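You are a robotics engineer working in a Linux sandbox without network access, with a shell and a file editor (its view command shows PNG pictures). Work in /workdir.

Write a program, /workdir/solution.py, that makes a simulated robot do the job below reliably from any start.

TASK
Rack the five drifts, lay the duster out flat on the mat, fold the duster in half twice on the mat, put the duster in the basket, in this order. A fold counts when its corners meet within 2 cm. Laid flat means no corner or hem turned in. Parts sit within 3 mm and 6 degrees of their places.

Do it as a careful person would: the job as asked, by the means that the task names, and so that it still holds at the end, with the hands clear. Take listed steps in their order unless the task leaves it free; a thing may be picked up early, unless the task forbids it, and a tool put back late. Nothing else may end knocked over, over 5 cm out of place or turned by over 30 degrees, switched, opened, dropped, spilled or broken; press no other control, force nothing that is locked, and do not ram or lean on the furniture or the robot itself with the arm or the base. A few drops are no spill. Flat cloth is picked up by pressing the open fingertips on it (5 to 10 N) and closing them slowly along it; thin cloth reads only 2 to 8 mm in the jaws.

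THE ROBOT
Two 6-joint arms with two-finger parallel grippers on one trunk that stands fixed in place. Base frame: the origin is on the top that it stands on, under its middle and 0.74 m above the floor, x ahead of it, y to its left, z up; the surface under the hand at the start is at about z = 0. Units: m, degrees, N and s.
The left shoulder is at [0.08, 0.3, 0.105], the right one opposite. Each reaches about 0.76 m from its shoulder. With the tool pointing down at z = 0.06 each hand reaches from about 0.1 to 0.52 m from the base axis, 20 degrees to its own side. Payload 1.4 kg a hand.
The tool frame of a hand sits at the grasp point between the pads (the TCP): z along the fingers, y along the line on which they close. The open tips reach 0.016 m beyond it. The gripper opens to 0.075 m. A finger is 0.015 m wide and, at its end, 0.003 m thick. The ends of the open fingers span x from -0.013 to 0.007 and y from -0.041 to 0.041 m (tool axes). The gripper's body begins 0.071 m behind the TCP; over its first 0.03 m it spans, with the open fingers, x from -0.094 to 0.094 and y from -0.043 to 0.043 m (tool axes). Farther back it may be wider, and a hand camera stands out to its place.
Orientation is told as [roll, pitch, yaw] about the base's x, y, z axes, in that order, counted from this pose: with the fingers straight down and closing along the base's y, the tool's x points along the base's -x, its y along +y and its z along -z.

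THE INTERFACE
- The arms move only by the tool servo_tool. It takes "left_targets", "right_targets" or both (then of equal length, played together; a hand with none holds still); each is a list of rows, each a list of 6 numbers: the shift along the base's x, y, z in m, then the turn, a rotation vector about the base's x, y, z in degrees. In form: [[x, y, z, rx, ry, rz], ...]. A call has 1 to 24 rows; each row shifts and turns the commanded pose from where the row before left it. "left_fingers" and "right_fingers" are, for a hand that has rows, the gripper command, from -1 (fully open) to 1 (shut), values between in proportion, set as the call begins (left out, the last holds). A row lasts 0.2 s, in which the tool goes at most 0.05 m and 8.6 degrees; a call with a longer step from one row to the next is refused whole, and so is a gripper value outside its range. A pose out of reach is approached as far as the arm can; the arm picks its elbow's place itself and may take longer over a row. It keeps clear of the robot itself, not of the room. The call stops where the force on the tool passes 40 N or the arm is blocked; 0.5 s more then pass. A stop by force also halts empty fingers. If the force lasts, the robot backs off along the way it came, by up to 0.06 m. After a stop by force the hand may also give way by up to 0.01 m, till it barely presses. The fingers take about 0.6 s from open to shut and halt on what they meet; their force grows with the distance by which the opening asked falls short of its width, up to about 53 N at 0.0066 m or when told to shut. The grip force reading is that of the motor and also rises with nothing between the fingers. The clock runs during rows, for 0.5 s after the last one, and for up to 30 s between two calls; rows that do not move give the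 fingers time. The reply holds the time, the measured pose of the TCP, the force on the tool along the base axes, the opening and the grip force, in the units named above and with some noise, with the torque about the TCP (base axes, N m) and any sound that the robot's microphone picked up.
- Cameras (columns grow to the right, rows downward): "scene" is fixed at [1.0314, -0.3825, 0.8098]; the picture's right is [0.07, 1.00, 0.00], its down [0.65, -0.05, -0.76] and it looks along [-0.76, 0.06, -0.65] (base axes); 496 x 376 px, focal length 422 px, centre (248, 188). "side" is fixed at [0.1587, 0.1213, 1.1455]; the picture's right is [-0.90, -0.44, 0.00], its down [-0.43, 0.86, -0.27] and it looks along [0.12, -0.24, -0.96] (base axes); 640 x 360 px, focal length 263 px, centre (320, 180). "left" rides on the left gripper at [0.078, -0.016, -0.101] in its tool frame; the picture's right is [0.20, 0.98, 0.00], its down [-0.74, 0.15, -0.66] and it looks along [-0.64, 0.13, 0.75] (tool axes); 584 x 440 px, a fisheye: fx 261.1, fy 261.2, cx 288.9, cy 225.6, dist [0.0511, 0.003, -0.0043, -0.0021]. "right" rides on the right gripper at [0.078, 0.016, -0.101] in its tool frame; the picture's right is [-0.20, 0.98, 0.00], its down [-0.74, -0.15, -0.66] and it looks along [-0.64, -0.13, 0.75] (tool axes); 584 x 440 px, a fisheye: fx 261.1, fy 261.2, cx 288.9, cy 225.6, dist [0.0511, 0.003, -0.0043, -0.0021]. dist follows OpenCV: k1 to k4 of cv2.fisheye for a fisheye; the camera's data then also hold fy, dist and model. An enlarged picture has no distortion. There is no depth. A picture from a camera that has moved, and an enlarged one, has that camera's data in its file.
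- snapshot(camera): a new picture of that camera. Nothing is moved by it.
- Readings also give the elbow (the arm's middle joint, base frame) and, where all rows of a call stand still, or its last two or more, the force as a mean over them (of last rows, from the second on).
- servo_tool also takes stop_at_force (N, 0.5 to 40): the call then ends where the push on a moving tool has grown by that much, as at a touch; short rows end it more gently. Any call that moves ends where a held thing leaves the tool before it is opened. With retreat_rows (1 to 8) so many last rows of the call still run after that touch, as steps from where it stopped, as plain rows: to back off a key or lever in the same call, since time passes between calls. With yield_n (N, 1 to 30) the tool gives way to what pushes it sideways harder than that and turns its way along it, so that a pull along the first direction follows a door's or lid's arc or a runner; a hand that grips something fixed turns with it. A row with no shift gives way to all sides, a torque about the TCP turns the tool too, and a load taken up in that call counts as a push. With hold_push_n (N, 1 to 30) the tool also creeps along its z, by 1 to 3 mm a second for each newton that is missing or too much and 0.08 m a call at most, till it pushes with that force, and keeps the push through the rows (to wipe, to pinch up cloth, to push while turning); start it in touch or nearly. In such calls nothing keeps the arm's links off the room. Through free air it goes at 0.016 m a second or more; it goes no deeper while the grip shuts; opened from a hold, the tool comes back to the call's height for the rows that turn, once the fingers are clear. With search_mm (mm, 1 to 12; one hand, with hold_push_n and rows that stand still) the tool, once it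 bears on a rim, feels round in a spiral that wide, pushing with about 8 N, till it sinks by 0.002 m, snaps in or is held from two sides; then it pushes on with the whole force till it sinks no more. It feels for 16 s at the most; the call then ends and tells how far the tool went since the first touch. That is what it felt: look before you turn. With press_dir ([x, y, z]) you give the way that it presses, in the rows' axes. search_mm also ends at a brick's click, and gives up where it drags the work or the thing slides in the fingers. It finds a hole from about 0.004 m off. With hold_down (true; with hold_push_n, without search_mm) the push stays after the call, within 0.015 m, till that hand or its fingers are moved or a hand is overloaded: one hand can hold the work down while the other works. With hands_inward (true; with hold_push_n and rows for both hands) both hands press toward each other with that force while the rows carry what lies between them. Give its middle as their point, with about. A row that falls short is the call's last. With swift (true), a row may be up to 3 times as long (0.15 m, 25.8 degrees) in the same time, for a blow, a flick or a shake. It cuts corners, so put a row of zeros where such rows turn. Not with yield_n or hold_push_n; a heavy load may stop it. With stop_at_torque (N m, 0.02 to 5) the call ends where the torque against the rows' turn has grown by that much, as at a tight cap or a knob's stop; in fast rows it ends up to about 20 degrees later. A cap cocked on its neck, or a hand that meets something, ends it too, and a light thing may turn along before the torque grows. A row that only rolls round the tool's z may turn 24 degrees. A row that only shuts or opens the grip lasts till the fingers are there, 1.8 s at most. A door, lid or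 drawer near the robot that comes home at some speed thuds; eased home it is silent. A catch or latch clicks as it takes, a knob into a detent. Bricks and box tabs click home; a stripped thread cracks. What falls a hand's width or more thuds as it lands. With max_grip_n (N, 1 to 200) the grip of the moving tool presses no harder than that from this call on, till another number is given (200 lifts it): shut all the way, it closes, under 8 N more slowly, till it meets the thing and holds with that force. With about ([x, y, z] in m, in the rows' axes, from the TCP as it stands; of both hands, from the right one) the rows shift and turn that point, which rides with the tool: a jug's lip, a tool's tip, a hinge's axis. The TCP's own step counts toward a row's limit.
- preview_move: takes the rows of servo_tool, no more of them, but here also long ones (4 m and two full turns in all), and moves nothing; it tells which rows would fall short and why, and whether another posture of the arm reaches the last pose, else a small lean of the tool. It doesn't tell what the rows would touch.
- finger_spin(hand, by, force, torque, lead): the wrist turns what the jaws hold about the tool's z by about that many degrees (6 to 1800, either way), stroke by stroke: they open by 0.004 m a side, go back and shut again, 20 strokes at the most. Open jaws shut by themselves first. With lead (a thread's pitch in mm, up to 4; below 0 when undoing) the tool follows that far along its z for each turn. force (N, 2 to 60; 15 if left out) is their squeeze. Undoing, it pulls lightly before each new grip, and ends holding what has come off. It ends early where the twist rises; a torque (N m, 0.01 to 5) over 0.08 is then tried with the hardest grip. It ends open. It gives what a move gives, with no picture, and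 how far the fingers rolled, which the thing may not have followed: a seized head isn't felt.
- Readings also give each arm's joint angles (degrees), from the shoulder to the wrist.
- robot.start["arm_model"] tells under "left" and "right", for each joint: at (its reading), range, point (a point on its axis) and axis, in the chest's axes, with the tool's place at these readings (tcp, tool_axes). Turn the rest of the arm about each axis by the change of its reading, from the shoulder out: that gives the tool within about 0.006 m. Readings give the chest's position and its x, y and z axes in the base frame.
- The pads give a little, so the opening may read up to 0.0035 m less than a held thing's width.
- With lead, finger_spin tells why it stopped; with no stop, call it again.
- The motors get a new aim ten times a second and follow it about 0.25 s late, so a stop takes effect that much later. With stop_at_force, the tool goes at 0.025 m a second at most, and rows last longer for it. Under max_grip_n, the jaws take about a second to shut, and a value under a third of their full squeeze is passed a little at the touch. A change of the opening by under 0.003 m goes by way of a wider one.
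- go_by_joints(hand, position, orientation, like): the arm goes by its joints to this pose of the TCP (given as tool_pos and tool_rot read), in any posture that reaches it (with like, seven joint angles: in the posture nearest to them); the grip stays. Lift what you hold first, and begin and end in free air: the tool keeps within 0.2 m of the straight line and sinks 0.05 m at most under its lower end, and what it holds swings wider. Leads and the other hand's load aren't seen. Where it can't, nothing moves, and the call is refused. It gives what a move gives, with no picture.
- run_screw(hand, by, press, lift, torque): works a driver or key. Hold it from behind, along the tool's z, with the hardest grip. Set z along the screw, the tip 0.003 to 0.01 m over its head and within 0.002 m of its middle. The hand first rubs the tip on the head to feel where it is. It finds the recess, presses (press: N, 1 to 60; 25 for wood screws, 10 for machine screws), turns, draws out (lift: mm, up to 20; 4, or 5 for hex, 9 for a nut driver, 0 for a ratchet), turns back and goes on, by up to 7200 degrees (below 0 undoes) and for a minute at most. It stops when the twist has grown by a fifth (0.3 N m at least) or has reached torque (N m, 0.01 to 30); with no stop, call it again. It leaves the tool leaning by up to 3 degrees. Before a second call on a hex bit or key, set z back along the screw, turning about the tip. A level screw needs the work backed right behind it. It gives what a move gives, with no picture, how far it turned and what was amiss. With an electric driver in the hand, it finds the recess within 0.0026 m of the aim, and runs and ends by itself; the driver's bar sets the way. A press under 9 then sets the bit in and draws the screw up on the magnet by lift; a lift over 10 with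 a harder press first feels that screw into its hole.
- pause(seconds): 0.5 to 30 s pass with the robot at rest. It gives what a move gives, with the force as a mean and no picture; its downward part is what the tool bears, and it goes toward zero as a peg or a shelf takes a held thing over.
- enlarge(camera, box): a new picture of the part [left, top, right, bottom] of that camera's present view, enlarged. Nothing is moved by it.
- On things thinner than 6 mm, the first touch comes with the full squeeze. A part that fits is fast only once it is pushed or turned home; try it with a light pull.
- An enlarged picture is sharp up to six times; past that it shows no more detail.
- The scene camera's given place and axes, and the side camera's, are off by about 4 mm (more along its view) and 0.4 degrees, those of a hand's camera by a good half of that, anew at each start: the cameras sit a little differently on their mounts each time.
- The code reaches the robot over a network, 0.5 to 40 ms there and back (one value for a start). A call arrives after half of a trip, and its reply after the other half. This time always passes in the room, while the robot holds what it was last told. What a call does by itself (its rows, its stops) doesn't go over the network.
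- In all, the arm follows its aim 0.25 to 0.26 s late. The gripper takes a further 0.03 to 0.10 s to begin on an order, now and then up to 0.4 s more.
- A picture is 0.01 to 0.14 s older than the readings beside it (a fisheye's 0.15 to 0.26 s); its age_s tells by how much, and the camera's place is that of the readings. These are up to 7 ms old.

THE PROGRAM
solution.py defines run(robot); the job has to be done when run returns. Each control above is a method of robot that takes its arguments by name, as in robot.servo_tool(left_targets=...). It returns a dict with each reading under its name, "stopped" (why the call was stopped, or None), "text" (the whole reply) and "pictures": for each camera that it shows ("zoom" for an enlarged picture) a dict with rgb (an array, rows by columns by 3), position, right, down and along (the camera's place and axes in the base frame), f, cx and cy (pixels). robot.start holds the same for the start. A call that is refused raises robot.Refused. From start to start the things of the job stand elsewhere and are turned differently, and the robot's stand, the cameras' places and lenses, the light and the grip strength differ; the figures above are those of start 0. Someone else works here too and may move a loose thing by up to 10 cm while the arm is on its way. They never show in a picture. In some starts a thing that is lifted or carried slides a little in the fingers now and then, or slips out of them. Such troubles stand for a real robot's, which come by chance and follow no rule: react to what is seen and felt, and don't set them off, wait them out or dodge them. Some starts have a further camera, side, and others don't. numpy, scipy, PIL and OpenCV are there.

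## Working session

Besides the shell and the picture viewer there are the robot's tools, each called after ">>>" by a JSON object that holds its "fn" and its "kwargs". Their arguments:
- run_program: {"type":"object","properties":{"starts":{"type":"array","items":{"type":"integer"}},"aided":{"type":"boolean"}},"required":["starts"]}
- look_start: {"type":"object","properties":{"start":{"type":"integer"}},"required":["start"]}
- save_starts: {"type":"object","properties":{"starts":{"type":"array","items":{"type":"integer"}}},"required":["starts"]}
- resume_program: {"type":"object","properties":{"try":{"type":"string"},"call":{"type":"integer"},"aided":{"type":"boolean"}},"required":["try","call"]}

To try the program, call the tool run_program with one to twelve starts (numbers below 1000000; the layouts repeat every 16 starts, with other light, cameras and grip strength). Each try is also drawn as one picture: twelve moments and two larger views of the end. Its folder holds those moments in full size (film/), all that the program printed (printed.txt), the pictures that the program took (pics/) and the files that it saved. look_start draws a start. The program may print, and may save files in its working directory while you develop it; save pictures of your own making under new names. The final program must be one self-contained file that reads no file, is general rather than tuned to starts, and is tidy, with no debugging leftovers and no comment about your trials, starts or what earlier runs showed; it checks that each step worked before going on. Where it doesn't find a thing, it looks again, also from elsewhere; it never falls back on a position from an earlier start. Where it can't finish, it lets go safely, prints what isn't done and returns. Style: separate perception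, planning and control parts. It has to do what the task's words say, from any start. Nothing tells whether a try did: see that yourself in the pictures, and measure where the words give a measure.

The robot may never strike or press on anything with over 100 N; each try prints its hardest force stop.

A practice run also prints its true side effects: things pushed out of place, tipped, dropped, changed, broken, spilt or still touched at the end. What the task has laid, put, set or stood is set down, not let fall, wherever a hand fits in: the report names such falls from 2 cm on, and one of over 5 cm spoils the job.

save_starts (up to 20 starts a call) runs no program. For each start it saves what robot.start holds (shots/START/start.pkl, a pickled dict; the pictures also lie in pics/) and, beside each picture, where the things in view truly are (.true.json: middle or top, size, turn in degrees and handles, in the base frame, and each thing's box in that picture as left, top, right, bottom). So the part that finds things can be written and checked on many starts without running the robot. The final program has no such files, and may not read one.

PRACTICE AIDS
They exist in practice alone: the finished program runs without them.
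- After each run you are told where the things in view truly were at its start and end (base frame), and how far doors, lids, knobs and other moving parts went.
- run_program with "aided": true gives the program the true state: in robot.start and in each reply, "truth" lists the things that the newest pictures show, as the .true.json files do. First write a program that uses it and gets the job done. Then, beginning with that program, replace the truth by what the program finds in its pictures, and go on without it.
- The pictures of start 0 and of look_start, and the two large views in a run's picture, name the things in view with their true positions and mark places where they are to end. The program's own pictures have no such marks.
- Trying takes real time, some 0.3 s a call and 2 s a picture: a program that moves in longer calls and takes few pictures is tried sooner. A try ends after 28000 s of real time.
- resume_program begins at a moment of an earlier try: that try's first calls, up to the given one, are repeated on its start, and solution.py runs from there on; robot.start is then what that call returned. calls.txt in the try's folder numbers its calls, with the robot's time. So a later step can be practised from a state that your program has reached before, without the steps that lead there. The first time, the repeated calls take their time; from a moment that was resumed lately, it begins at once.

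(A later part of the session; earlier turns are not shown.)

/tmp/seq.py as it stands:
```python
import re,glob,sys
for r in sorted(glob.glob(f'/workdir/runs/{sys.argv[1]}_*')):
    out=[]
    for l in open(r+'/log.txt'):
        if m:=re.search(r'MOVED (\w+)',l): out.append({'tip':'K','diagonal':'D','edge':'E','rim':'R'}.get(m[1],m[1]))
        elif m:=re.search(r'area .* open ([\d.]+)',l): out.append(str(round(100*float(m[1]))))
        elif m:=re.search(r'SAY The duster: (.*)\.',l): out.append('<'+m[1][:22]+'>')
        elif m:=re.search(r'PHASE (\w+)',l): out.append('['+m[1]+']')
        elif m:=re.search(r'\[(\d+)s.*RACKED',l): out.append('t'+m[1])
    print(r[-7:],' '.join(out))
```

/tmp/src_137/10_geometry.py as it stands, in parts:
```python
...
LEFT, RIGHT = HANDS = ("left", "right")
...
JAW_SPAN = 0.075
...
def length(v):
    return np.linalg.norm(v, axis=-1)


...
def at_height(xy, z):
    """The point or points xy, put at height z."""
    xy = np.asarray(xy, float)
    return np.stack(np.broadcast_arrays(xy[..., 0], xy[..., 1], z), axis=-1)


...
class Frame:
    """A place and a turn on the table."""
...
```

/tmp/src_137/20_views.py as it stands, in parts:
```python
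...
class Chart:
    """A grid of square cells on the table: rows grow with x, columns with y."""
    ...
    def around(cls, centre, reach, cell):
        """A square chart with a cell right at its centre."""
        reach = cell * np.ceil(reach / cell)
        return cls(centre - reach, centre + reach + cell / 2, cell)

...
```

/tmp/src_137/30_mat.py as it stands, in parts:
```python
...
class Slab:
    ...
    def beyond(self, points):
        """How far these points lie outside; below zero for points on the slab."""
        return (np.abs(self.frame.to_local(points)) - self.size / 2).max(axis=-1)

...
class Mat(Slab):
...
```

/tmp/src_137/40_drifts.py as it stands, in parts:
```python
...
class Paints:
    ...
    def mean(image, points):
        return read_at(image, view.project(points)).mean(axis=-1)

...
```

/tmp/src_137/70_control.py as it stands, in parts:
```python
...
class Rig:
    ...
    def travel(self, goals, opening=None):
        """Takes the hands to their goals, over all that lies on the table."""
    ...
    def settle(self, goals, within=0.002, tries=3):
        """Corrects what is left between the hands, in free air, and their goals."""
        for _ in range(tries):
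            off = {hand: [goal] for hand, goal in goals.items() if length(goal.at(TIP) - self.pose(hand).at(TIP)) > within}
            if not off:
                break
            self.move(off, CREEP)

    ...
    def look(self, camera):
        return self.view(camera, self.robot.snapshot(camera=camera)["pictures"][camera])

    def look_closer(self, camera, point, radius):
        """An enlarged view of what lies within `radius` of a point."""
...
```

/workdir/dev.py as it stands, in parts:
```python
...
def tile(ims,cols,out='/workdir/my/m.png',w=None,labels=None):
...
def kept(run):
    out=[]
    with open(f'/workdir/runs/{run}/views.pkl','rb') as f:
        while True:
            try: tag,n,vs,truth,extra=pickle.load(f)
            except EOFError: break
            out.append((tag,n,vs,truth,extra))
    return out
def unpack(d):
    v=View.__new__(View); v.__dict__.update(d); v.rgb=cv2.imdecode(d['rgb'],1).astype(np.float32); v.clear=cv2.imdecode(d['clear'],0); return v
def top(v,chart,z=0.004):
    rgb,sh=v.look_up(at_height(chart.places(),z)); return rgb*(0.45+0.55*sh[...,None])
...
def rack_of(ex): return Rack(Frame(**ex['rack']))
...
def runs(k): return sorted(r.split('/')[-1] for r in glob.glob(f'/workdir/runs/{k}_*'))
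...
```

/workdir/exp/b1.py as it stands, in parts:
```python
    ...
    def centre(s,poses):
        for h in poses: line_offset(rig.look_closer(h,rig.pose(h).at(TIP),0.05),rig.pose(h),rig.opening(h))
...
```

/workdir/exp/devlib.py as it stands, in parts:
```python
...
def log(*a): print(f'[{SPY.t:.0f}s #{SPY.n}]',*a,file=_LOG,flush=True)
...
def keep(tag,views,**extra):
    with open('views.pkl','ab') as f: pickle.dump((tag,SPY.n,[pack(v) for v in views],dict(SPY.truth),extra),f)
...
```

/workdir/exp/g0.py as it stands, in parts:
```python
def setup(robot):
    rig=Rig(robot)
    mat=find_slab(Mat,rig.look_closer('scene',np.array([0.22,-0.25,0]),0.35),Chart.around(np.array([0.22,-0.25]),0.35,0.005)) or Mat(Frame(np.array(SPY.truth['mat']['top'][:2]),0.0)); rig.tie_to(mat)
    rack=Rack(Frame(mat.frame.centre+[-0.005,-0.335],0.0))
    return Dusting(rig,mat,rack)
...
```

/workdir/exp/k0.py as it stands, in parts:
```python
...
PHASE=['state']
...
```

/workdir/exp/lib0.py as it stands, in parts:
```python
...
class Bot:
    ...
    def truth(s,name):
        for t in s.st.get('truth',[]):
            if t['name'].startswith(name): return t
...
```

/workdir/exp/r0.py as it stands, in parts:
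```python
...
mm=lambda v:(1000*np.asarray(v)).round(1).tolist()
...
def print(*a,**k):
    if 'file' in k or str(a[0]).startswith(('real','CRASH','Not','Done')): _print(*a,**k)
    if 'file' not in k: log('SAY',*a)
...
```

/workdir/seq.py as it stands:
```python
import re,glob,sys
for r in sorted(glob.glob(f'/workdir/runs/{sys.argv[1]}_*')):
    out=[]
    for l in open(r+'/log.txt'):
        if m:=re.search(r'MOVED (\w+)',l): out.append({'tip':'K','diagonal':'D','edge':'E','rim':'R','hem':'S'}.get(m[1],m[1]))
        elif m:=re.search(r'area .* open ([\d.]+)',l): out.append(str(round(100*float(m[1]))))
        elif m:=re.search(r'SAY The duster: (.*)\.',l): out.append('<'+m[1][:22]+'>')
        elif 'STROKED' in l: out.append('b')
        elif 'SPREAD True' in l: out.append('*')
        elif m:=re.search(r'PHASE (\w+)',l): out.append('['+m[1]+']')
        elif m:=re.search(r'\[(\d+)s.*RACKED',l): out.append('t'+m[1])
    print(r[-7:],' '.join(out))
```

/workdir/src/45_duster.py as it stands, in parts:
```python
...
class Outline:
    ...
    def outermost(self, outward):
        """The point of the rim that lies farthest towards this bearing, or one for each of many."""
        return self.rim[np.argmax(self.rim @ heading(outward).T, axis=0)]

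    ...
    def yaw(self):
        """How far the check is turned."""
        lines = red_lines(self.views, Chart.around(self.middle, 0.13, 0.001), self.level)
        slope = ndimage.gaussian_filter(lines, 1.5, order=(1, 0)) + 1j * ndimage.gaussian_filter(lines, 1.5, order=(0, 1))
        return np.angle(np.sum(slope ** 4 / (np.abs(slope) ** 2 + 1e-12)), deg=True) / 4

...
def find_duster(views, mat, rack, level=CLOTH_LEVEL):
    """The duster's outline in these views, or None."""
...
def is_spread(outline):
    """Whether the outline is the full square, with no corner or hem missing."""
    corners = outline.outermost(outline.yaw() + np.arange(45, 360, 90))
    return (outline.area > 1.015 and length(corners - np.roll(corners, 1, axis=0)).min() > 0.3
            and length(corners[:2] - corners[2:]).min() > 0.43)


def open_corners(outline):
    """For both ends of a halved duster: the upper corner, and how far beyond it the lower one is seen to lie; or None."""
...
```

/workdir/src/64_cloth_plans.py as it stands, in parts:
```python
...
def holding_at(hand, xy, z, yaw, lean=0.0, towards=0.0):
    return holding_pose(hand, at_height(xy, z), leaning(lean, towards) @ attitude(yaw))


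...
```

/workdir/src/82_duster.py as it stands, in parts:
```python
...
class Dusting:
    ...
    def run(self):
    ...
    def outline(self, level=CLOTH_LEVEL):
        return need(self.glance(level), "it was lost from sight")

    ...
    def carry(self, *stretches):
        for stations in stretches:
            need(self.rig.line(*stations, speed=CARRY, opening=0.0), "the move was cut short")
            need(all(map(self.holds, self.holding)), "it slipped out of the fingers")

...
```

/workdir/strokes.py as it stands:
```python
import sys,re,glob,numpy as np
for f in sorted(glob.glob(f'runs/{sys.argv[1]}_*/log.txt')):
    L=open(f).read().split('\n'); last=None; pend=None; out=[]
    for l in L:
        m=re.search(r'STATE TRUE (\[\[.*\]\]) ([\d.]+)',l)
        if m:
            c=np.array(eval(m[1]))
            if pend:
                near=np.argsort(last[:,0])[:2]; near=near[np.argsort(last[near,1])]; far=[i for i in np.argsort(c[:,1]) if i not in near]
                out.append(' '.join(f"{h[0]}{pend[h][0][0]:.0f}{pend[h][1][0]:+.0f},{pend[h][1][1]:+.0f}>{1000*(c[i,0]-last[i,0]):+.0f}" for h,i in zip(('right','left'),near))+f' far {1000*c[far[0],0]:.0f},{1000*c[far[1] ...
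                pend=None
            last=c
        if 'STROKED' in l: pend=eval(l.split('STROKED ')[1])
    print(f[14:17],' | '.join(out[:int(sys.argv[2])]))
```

View /workdir/my/m.png

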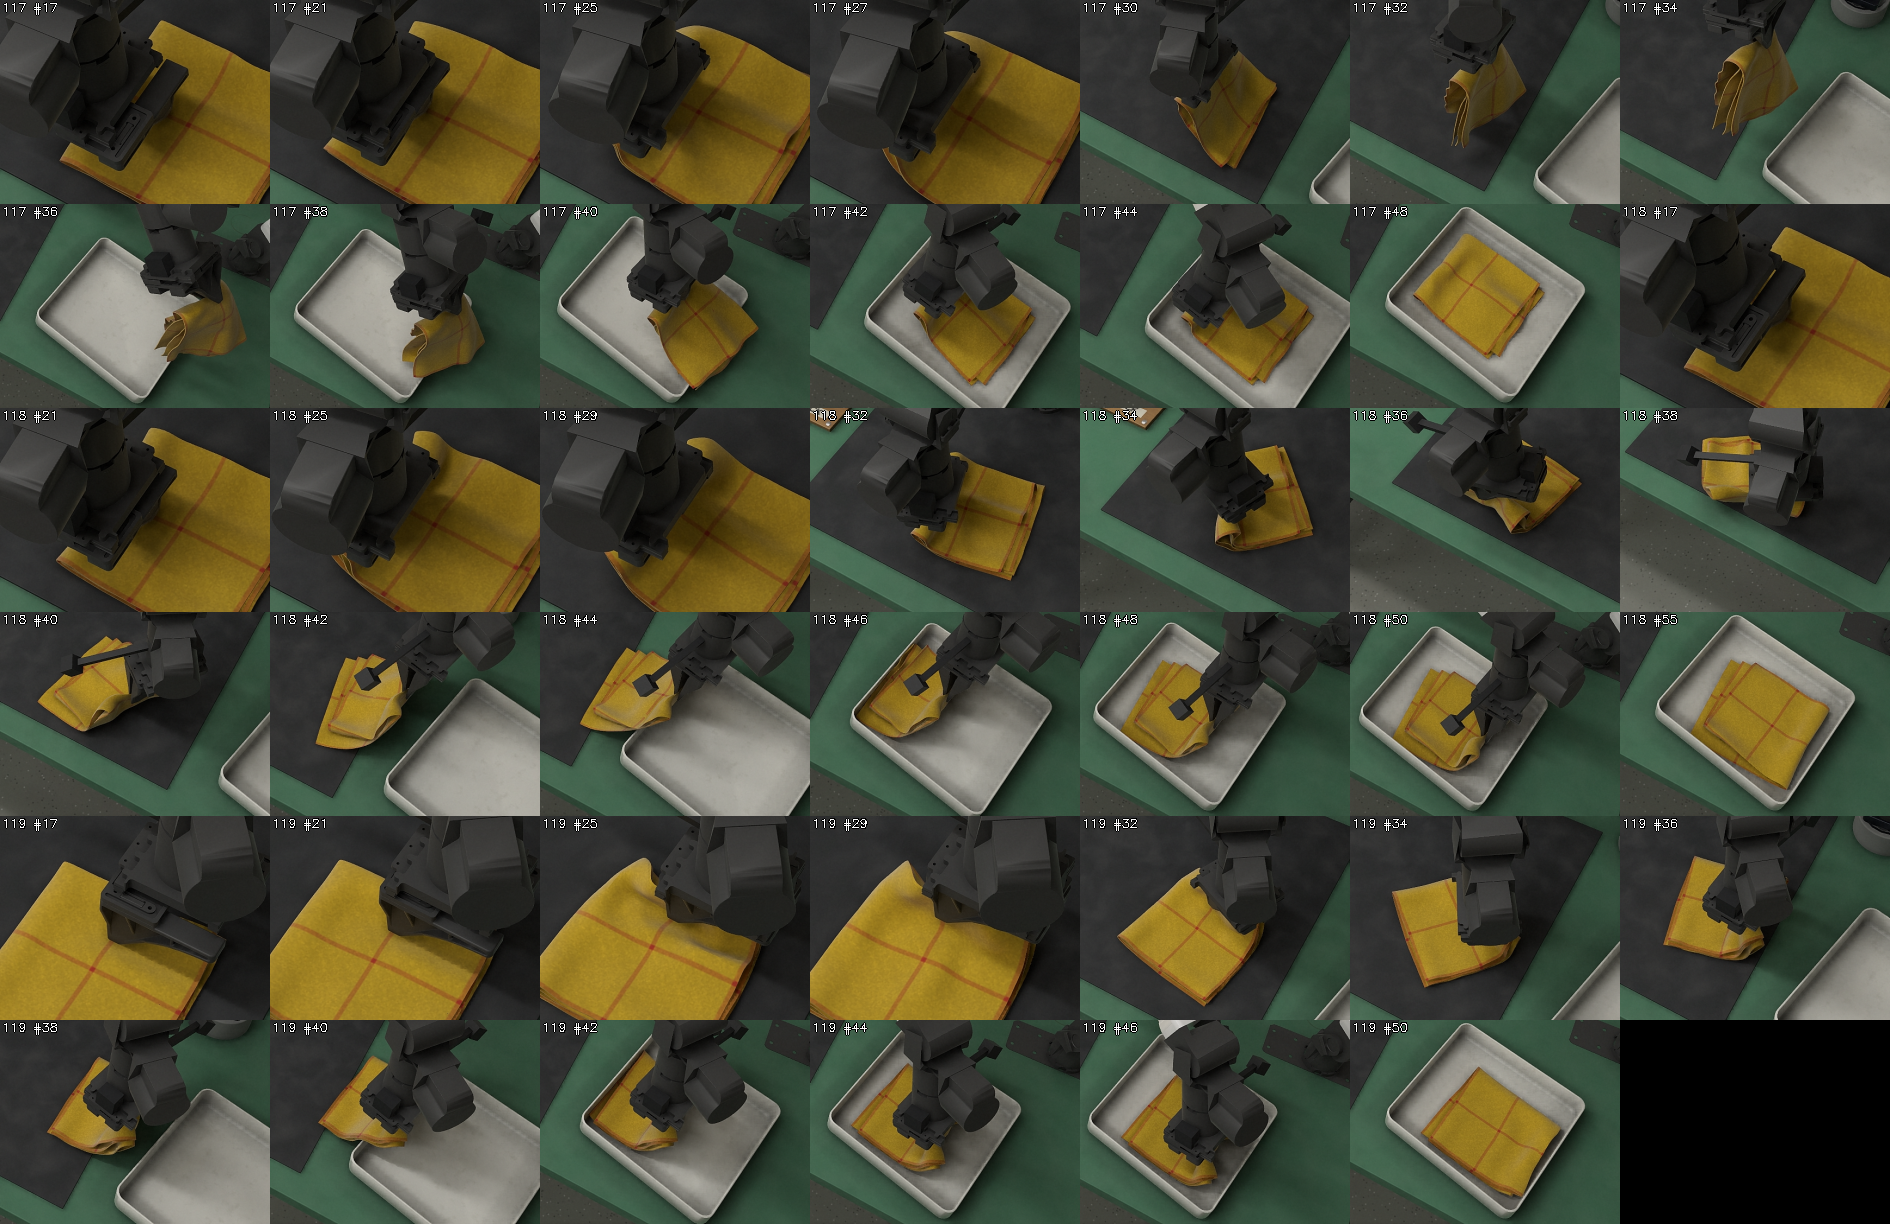

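```bash
cd /workdir && python3 seq.py 139; cat > /tmp/sp.py <<'F'
from dev import *
import multiprocessing as mp
def f(run):
    out=[]
    for tag,n,vs,tr,ex in kept(run):
        if tag=='state' and tr['duster']['lies_open']>=0.955:
            mat=Mat(Frame(**ex['mat'])); views=[unpack(v) for v in vs]; c=np.array(tr['duster']['own_corners'])
            if c[:,0].max()>0.48: continue
            o=find_duster(views,mat,rack_of(ex))
            k=o.outermost(o.yaw()+np.arange(45,360,90))
            ch=Chart.around(o.middle,0.19,0.0014); im=np.ascontiguousarray(top(views[0],ch))
            out.append((f"{run[9:]} #{n} {tr['duster']['lies_open']} {'S' if is_spread(o) else '-'} a{o.area:.3f} s{length(k-np.roll(k,1,0)).min()*1e3:.0f} d{length(k[:2]-k[2:]).min()*1e3:.0f} b{mat.beyond(o.rim).max()*1e3:.0f}",f"| true s{length(c-np.roll(c,1,0)).min()*1e3:.0f} d{length(c[:2]-c[2:]).min()*1e3:.0f} top {tr['duster']['top_z']} x {c[:,0].min():.3f} {c[:,0].max():.3f} y {c[:,1].min():.3f} mat {mat.frame.centre[1]:.2f}",im))
    return out
with mp.Pool(2) as p: R=sum(p.map(f,runs(sys.argv[1])),[])
for r in R: print(r[0],r[1])
tile([r[2] for r in R],7,labels=[r[0] for r in R])
F
python3 - 139 < /tmp/sp.py
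```

```text
tart142 [flatten] 19 K 37 K 44 D 46 E 74 67 b 100 K 51 D 45 E 79 72 b 100 K 52 D 45 E 22 <too little of it lies > 16 K 27 K 37 D 47 E 59
tart143 [flatten] 20 K 47 D 46 E 77 69 b 98 [fold] fold <the fingers missed it> [flatten] 94 S 83 80 b 100 [fold] fold 50 [fold_again] 26 26 26 26 25 27 27 [stow] [done]
tart144 [flatten] 20 K 31 K 36 D 49 E <it is not where it was> 49 D 50 E 72 68 b 97 b 96 S 77 73 b 99 [fold] fold 51 [fold_again] 27 27 [stow] [done]
tart145 [flatten] 23 K 31 K 33 D 44 K 53 D 47 E 31 <too little of it lies > 18 K 50 D 40 E 70 65 b
tart146 [flatten] 20 K 33 K 33 D 39 E 69 63 b 96 b 92 S 81 76 b 100 S 72 69 b 100 [fold] fold 51 [fold_again] 27 27 27 27 27 27 27 27 <the second fold is not> [flatten] 27 K 49 D
tart147 [flatten] 19 K 37 K 34 D 29 K 43 K 26 K 31 D 44 E 69 64 b 99 b 100 S 80 77 b 99 [fold] fold 49 [fold_again] 26 25 25 26 26 26 26 26 [stow] [done]
tart148 [flatten] 25 K 24 K 40 D 49 E 81 74 b 100 [fold] fold 50 [fold_again] 27 26 27 28 27 28 28 28 <the second fold is not> [flatten] 28 K 44 D 50 E 76 69 b 100 [fold] fold 51 [fold_again] 27 27 [stow] [done]
tart149 [flatten] 20 K 26 K 39 K 46 D 45 E 80 74 b 95 S 76 71 b 97 S 79 73 b 95 S 78 73 b 97 b 93 S 82 77 b
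tart150 [flatten] 19 K <the move was cut short> 19 K 19 K 19 K 19 K 19 D 19 E 19 <too little of it lies > 19 K 19 K 19 D 19 E 19 19 b 19 K 19 D
tart151 [flatten] 19 K 40 K 42 D 46 E 73 67 b 97 S 76 71 b 98 S 77 72 b 98 b 100 [fold] fold 50 [fold_again] 27 27 [stow] [done]
tart152 [flatten] 20 K 51 D 46 E 26 <too little of it lies > 24 K 59 D 45 E 75 67 b 99 S 74 69 b 100 S 73 69 b 98 S 77 76 b 98 b 99 [fold] fold 50 [fold_again] 27 27 [stow] [done]
tart153 [flatten] 20 K 34 K 44 K 25 K 39 D 49 E 61 58 b 85 K 44 D 45 E 75 67 b 96 b 94 S 79 76 b 99 [fold] fold 50 [fold_again] 26 26 27 [stow] <it does not lie folded> [flatten]
142 #248 1.0 S a1.042 s309 d440 b40 | true s313 d442 top 0.01 x 0.150 0.467 y -0.426 mat -0.20
142 #337 1.0 S a1.036 s308 d437 b40 | true s313 d442 top 0.012 x 0.153 0.474 y -0.426 mat -0.20
143 #223 0.98 S a1.038 s309 d439 b9 | true s314 d443 top 0.011 x 0.118 0.439 y -0.425 mat -0.20
143 #315 1.0 S a1.032 s308 d434 b21 | true s312 d444 top 0.01 x 0.123 0.452 y -0.434 mat -0.20
144 #285 0.97 - a1.012 s302 d432 b30 | true s303 d433 top 0.014 x 0.127 0.460 y -0.459 mat -0.29
144 #307 0.96 - a1.011 s297 d430 b0 | true s296 d431 top 0.015 x 0.107 0.429 y -0.446 mat -0.29
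144 #359 0.99 S a1.041 s309 d437 b12 | true s311 d439 top 0.013 x 0.117 0.440 y -0.451 mat -0.29
146 #262 0.96 - a0.992 s302 d434 b36 | true s290 d431 top 0.019 x 0.146 0.463 y -0.433 mat -0.30
146 #335 1.0 S a1.046 s311 d441 b31 | true s312 d444 top 0.014 x 0.138 0.461 y -0.449 mat -0.30
146 #386 1.0 S a1.042 s308 d441 b14 | true s310 d438 top 0.015 x 0.125 0.443 y -0.443 mat -0.30
147 #374 0.99 - a1.033 s297 d426 b34 | true s299 d424 top 0.013 x 0.147 0.461 y -0.444 mat -0.30
147 #395 1.0 - a1.047 s299 d434 b9 | true s300 d424 top 0.01 x 0.123 0.437 y -0.440 mat -0.30
147 #444 0.99 S a1.037 s309 d433 b18 | true s311 d436 top 0.01 x 0.123 0.449 y -0.440 mat -0.30
148 #283 1.0 S a1.049 s313 d441 b20 | true s314 d446 top 0.01 x 0.116 0.450 y -0.438 mat -0.31
148 #519 1.0 S a1.039 s310 d435 b24 | true s311 d435 top 0.013 x 0.123 0.450 y -0.440 mat -0.31
149 #358 0.97 - a1.004 s293 d430 b8 | true s288 d430 top 0.018 x 0.116 0.436 y -0.435 mat -0.30
149 #462 0.97 - a1.012 s307 d434 b23 | true s298 d429 top 0.018 x 0.127 0.453 y -0.458 mat -0.30
151 #270 0.97 - a1.012 s256 d399 b15 | true s259 d357 top 0.021 x 0.118 0.447 y -0.436 mat -0.30
151 #323 0.98 - a1.023 s297 d433 b18 | true s301 d438 top 0.015 x 0.124 0.443 y -0.443 mat -0.30
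151 #395 1.0 S a1.040 s311 d435 b15 | true s312 d440 top 0.013 x 0.113 0.444 y -0.436 mat -0.30
152 #319 0.99 - a1.029 s296 d424 b24 | true s295 d417 top 0.017 x 0.141 0.456 y -0.429 mat -0.30
152 #368 1.0 - a1.038 s296 d428 b24 | true s299 d422 top 0.013 x 0.137 0.453 y -0.439 mat -0.30
152 #418 0.98 - a1.023 s291 d426 b11 | true s293 d419 top 0.014 x 0.122 0.438 y -0.432 mat -0.30
152 #468 0.98 - a1.008 s300 d430 b39 | true s304 d433 top 0.014 x 0.122 0.471 y -0.468 mat -0.30
152 #490 0.99 S a1.027 s302 d433 b11 | true s304 d437 top 0.014 x 0.115 0.438 y -0.447 mat -0.30
153 #485 0.99 S a1.043 s311 d440 b23 | true s312 d442 top 0.018 x 0.131 0.452 y -0.443 mat -0.30
```

View /workdir/my/m.png

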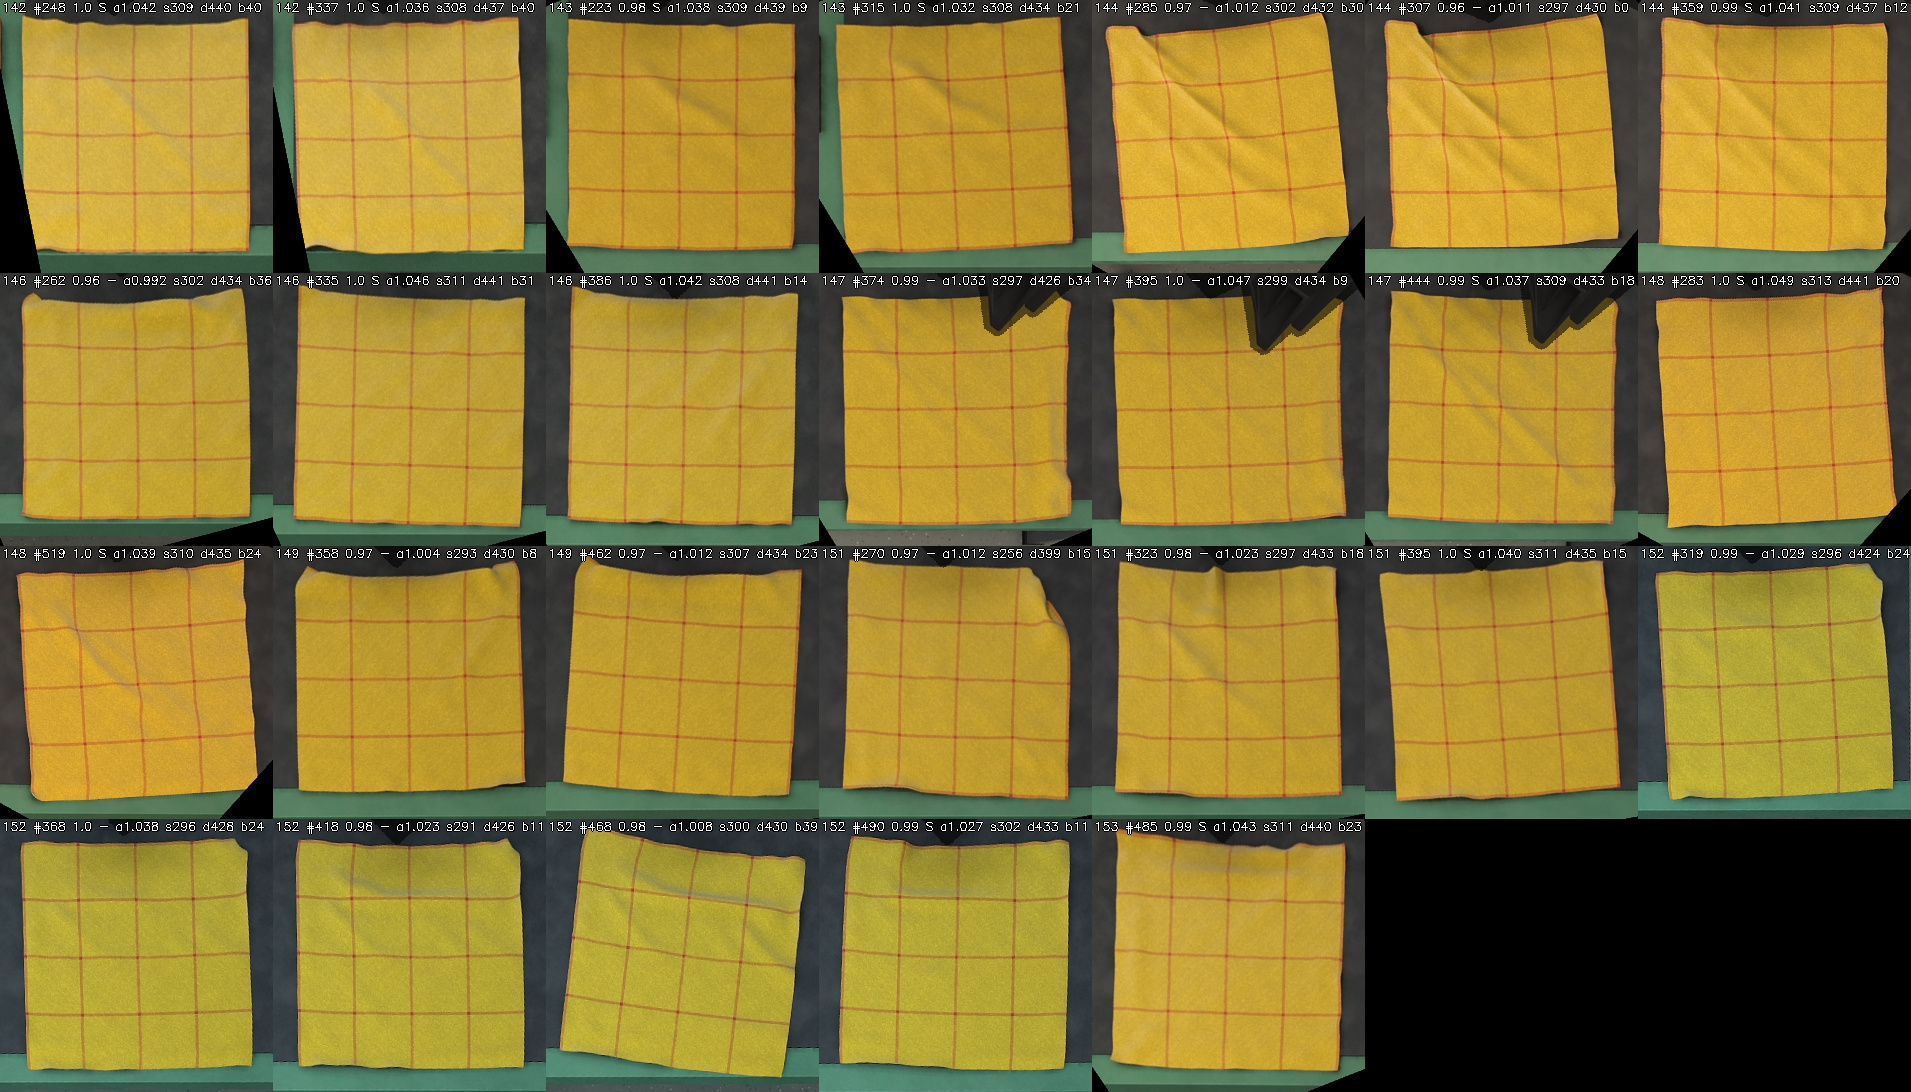

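```bash
cd /workdir && cat exp/z2.py | head -40; for r in 109 111 112 113; do echo == $r; grep -v -e STATE -e area runs/${r}_*/log.txt | cut -c1-210 | head -34; done; python3 strokes.py 139 0 | tail -40
```

```text
VAR=dict(way=[(-110,-250,90,-53,0),([(-60,-215,135,-25,10),(-25,-165,155,5,15)],1),([(-10,-110,160,25,15,20)],1),([(-10,-60,155,35,15,30)],1),([(-20,-40,135,40,15,35)],1),([(-60,-40,118,50,20,50)],1),([(-105,-40,80,70,25,60)],1),([(-138,-32,20,92,30,20)],1)])
IDS={}
def rel(tag=''):
    t=SPY.truth['duster']; c=np.array(t['own_corners'])
    if not IDS:
        o=np.argsort(c[:,1]); r=sorted(o[:2],key=lambda i:c[i,2]); l=sorted(o[2:],key=lambda i:c[i,2]); IDS.update(C=r[0],D=r[1],A=l[0],B=l[1],ref=c[l].mean(axis=0)*[1,1,0])
    q=(1000*(c-IDS['ref'])).round().astype(int)
    log('SAY',tag,*[k+str(q[IDS[k]].tolist()).replace(' ','') for k in 'CD'+'AB'*bool(np.abs(q[[IDS['A'],IDS['B']],:2]).max()>4)],'max',round(1000*max(length(a-b) for a in c for b in c)))
def go(D,corner,part,pic=True):
    rig=D.rig; st=[{RIGHT:holding_at(RIGHT,corner+[x/1000,y/1000],z/1000,*r)} for x,y,z,*r in part]
    D.carry(st); rig.look(RIGHT); rig.settle(st[-1],0.004,1)
    v=rig.look_closer('scene',at_height(corner-[0.05,0.07],0.05),0.14)
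    if pic: keep('z',[v])
    if pic==2: keep('z',[rig.look_closer(LEFT,at_height(corner-[0.05,0.05],0.05),0.11)])
    rel(str(part[-1]).replace(' ',''))
def begin(robot):
    D=setup(robot); rig=D.rig
    if VAR.get('flat'): corner=D.fold(D.survey())
    else:
        D.holding={RIGHT}; PHASE[0]='x'; upper,shift=open_corners(D.outline())[1]; corner=upper.point+shift/2
    rel(); PHASE[0]='x'
    if VAR.get('side'): rig.travel({LEFT:holding_pose(LEFT,at_height(corner+[-0.03,0.12],0.12),attitude(-80,25))},JAW_SPAN)
    return D,corner
def main(robot):
    D,corner=begin(robot)
    for part in VAR['way']: go(D,corner,*(part if isinstance(part[0],list) else (part if isinstance(part,list) else [part],0)))
== 109
[512s #6]   OPEN 0 [0.1, -1.5] true [1.0, -1.0, -7.0] upper err [-0.6, 11.1]
[512s #6]   OPEN 1 [0.1, -1.5] true [3.0, 1.0, -8.0] upper err [-0.6, 9.1]
[512s #6] SAY  C[7,-314,8] D[6,-314,15] max 315
[517s #10] SAY (-100,-250,120,-53,0) C[-66,-294,4] D[-66,-294,6] max 300
[522s #14] SAY (-42,-35,140,15,25) C[31,-39,13] D[24,-34,9] max 50
[525s #18] SAY (-50,-27,126,25,25) C[15,-6,6] D[15,-6,4] max 20
[526s #21] SAY (-75,-26,110,45,25) C[13,-2,4] D[10,-3,4] max 17
[528s #24] SAY (-110,-27,75,70,25) C[1,4,8] D[-2,3,7] max 7
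[530s #27] SAY (-138,-28,20,92,30) C[-4,6,9] D[-8,5,7] max 9
[530s #27] SAY real 43 cpu 3
== 111
[512s #6]   OPEN 0 [0.1, -1.5] true [1.0, -1.0, -7.0] upper err [-0.4, 11.1]
[512s #6]   OPEN 1 [0.1, -1.5] true [3.0, 1.0, -8.0] upper err [-0.5, 9.2]
[512s #6] SAY  C[7,-314,8] D[6,-314,15] max 315
[517s #10] SAY (-110,-250,90,-53,0) C[-37,-300,7] D[-45,-292,6] max 301
[522s #14] SAY (-70,-150,135,10,20) C[11,-174,17] D[-13,-186,13] max 186
[523s #17] SAY (-55,-100,145,25,25,20) C[24,-96,24] D[-2,-94,17] max 99
[525s #20] SAY (-50,-60,140,30,30,30) C[17,-13,24] D[-12,-19,16] max 30
[526s #23] SAY (-55,-45,122,35,30,35) C[28,-11,11] D[-9,-16,11] max 37
[528s #26] SAY (-80,-45,100,50,30,50) C[21,-8,5] D[-10,-16,9] max 33
[530s #29] SAY (-110,-42,68,70,25,60) C[8,-4,7] D[-12,-16,7] max 23
[533s #33] SAY (-138,-32,20,92,30,20) C[-18,10,9] D[-35,-7,7] max 35
[533s #33] SAY real 46 cpu 3
== 112
[512s #6]   OPEN 0 [0.1, -1.5] true [1.0, -1.0, -7.0] upper err [-0.6, 11.1]
[512s #6]   OPEN 1 [0.1, -1.5] true [3.0, 1.0, -8.0] upper err [-0.6, 9.1]
[512s #6] SAY  C[7,-314,8] D[6,-314,15] max 315
[517s #10] SAY (-110,-250,90,-53,0) C[-37,-300,7] D[-45,-290,6] max 300
[521s #14] SAY (-25,-165,155,5,15) C[45,-147,25] D[41,-140,25] max 154
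[523s #17] SAY (-10,-110,160,25,15,20) C[56,-81,31] D[48,-78,29] max 102
[525s #20] SAY (-10,-60,155,35,15,30) C[41,-13,26] D[37,-15,24] max 49
[526s #23] SAY (-20,-40,135,40,15,35) C[27,-8,6] D[3,2,4] max 32
[528s #26] SAY (-60,-40,118,50,20,50) C[23,-8,4] D[3,2,4] max 28
[529s #29] SAY (-105,-40,80,70,25,60) C[12,-7,4] D[-2,3,7] max 16
[532s #33] SAY (-138,-32,20,92,30,20) C[-9,10,7] D[-20,16,4] max 25
[532s #33] SAY real 43 cpu 3
== 113
[512s #6]   OPEN 0 [0.1, -1.5] true [1.0, -1.0, -7.0] upper err [-0.6, 11.1]
[512s #6]   OPEN 1 [0.1, -1.5] true [3.0, 1.0, -8.0] upper err [-0.6, 9.1]
[512s #6] SAY  C[7,-314,8] D[6,-314,15] max 315
[517s #10] SAY (-110,-250,90,-53,0) C[-36,-298,8] D[-44,-292,6] max 299
[523s #14] SAY (-10,-60,155,35,15,30) C[49,-23,25] D[28,-8,24] max 59
[525s #18] SAY (-12,-50,133,32,15,30) C[34,-10,7] D[11,1,4] max 39
[528s #21] SAY (-124,-35,18,90,30,30) C[6,-6,8] D[-6,4,8] max 14
[534s #25] SAY (-10,-60,155,35,15,30) C[58,-23,34] D[47,-23,29] A[-1,-1,4] B[-5,-3,11] max 70
[537s #29] SAY (-12,-50,133,32,15,30) C[26,-7,7] D[5,2,7] A[-1,-1,4] B[-5,-3,11] max 32
[540s #32] SAY (-124,-35,18,90,30,30) C[8,-6,7] D[-6,3,8] max 15
[546s #36] SAY (-10,-60,155,25,15,30) C[53,-26,29] D[43,-19,27] A[-1,-1,4] B[-5,-3,11] max 65
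[549s #40] SAY (-12,-45,133,25,15,30) C[28,-6,5] D[12,4,4] A[-1,-1,4] B[-5,-3,11] max 34
[553s #44] SAY (-124,-35,18,90,30,30) C[7,-4,9] D[-3,3,9] A[-1,-1,4] B[-5,-2,7] max 11
[560s #48] SAY (-25,-60,155,20,15,30) C[41,-36,29] D[31,-24,28] A[-1,-1,4] B[-5,-3,11] max 60
[561s #51] SAY (-28,-40,130,22,15,30) C[27,-8,5] D[4,1,4] A[-1,-1,4] B[-5,-3,8] max 33
[565s #55] SAY (-124,-35,18,90,30,30) C[5,-2,7] D[-6,4,8] A[-1,-1,4] B[-5,-3,8] max 11
[565s #55] SAY real 95 cpu 4
142 
143 
144 
145 
146 
147 
148 
149 
150 
151 
152 
153 
```

```bash
cd /workdir && cat var; cat > exp/z4.py <<'F'
VAR=dict(side=1)
WAY=[[(-110,-250,90,-53,0,0)],[(-60,-215,135,-25,10,0)],[(-25,-163,153,5,15,0)],[(-12,-110,160,22,15,20)],[(-15,-60,155,24,15,30)],[(-17,-46,132,24,15,30)],[(-60,-42,115,48,20,50)],[(-100,-40,78,70,25,60)],[(-124,-31,18,90,30,30)]]
IDS={}
def rel(tag=''):
    t=SPY.truth['duster']; c=np.array(t['own_corners'])
    if not IDS:
        o=np.argsort(c[:,1]); r=sorted(o[:2],key=lambda i:c[i,2]); l=sorted(o[2:],key=lambda i:c[i,2]); IDS.update(D=r[0],C=r[1],A=l[0],B=l[1],ref=c[l].mean(axis=0)*[1,1,0])
    q=(1000*(c-IDS['ref'])).round().astype(int)
    log('SAY',tag,*[k+str(q[IDS[k]].tolist()).replace(' ','') for k in 'DC'+'AB'*bool(np.abs(q[[IDS['A'],IDS['B']],:2]).max()>5)],'D-C',str((q[IDS['D']]-q[IDS['C']]).tolist()).replace(' ',''),'max',round(1000*max(length(a-b) for a in c for b in c)))
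def go(D,corner,part):
    rig=D.rig; st=[{RIGHT:holding_at(RIGHT,corner+[x/1000,y/1000],z/1000,*r)} for x,y,z,*r in part]
    D.carry(st); rig.look(RIGHT); rig.settle(st[-1],0.004,1)
    keep('z',[rig.look_closer('scene',at_height(corner-[0.04,0.09],0.05),0.14)])
    if VAR.get('side'): keep('z',[rig.look_closer(LEFT,at_height(corner-[0.05,0.06],0.05),0.13)])
    rel(str(part[-1]).replace(' ',''))
def begin(robot):
    D=setup(robot); rig=D.rig
    D.holding={RIGHT}; PHASE[0]='x'; upper,shift=open_corners(D.outline())[1]; corner=upper.point+shift/2
    rel(); log('SAY corner err',mm(corner-IDS['ref'][:2]))
    if VAR.get('side'): rig.travel({LEFT:holding_at(LEFT,corner+[-0.1,0.13],0.085,-90,55,-80)},JAW_SPAN)
    return D,corner
def main(robot):
    D,corner=begin(robot)
    for part in VAR.get('way',WAY): go(D,corner,part)
F
./mk r0 g0 k0 z4; sed -n 414,418p runs/139_start146/calls.txt | cut -c1-150
```

```text
#!/bin/bash
# ./var file "k=v,..."  : sets VAR in exp/file and builds
cd /workdir; sed -i "s/^VAR=dict(.*/VAR=dict($2)/" exp/$1.py; ./mk r0 g0 k0 w0 $3 $1
414 587.3 s enlarge
415 587.4 s enlarge
416 587.4 s snapshot
417 593.4 s servo_tool
418 593.4 s snapshot
```

>>> {"fn": "resume_program", "kwargs": {"try": "139_start146", "call": 416, "aided": true}}

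```text
start 146: the program ran to its end; ended at 614 s after 55 calls; force stops 1, the hardest at 40 N; side effects: duster is still touched; picture: runs/140_start146/film.png
truly, at the start (base frame, m): red bearing drift middle [0.355, -0.641, 0.025], turned 169.0 degrees; purple bearing drift middle [0.279, -0.804, 0.025], turned -100.0 degrees; blue bearing drift middle [0.417, -0.64, 0.025], turned -56.0 degrees; green bearing drift middle [0.401, -0.736, 0.025], turned -115.0 degrees; orange bearing drift middle [0.352, -0.593, 0.025], turned -52.0 degrees; duster middle [0.257, -0.333, 0.027], its own corners [[0.227, -0.379, 0.005], [0.162, -0.323, 0.005], [0.284, -0.336, 0.065], [0.33, -0.383, 0.004]], 20% lying open; mat top [0.22, -0.3, 0.003], turned 90.0 degrees; cloth basket top [0.294, 0.088, 0.004], turned 102.0 degrees; basket middle [0.294, 0.088, 0.02], turned 102.0 degrees; clipboard middle [-0.105, -0.72, 0.009], turned 176.0 degrees
truly, at the end (base frame, m): red bearing drift middle [0.227, -0.683, 0.033], turned 154.0 degrees; purple bearing drift middle [0.227, -0.635, 0.033], turned -95.0 degrees; blue bearing drift middle [0.227, -0.587, 0.033], turned -77.0 degrees; green bearing drift middle [0.175, -0.663, 0.033], turned -138.0 degrees; orange bearing drift middle [0.175, -0.607, 0.033], turned -52.0 degrees; duster middle [0.324, -0.187, 0.009], its own corners [[0.383, -0.094, 0.004], [0.398, -0.119, 0.007], [0.394, -0.111, 0.004], [0.396, -0.124, 0.017]], 27% lying open; mat top [0.22, -0.3, 0.003], turned 90.0 degrees; cloth basket top [0.294, 0.088, 0.004], turned 102.0 degrees; basket middle [0.294, 0.088, 0.02], turned 102.0 degrees
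real 87 cpu 5
```

```bash
cd /workdir && ./folds 1 6 310
```

```text
140_start146
[587s #6]   OPEN 0 [2.0,1.3] true [3.0,9.0,-13.0] upper err [-1.4,-2.8]
[587s #6]   OPEN 1 [1.6,1.3] true [-4.0,9.0,-4.0] upper err [-4.5,-2.5]
[587s #6] SAY  D[0,-310,4] C[-3,-320,17] D-C [3,10,-13] max 324
[587s #6] SAY corner err [-1.6,-6.4]
[596s #13] SAY (-110,-250,90,-53,0,0) D[-34,-306,4] C[-38,-314,10] D-C [4,8,-6] max 319
[600s #19] SAY (-60,-215,135,-25,10,0) D[-39,-292,25] C[7,-248,23] D-C [-46,-44,2] max 298
[602s #24] SAY (-25,-163,153,5,15,0) D[53,-186,33] C[24,-142,28] D-C [29,-44,5] max 199
[605s #30] SAY (-12,-110,160,22,15,20) D[48,-89,29] C[13,-56,35] D-C [35,-33,-6] max 108
[607s #35] SAY (-15,-60,155,24,15,30) D[44,-37,29] C[9,-7,34] D-C [35,-30,-5] max 66
[608s #40] SAY (-17,-46,132,24,15,30) D[34,-32,6] C[4,1,10] D-C [30,-33,-4] max 51
[610s #45] SAY (-60,-42,115,48,20,50) D[32,-32,9] C[3,1,6] D-C [29,-33,3] max 49
[612s #50] SAY (-100,-40,78,70,25,60) D[12,-18,16] C[-3,14,4] D-C [15,-32,12] max 37
[614s #55] SAY (-124,-31,18,90,30,30) D[0,-10,17] C[-13,20,4] D-C [13,-30,13] max 35
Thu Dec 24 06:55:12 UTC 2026
```

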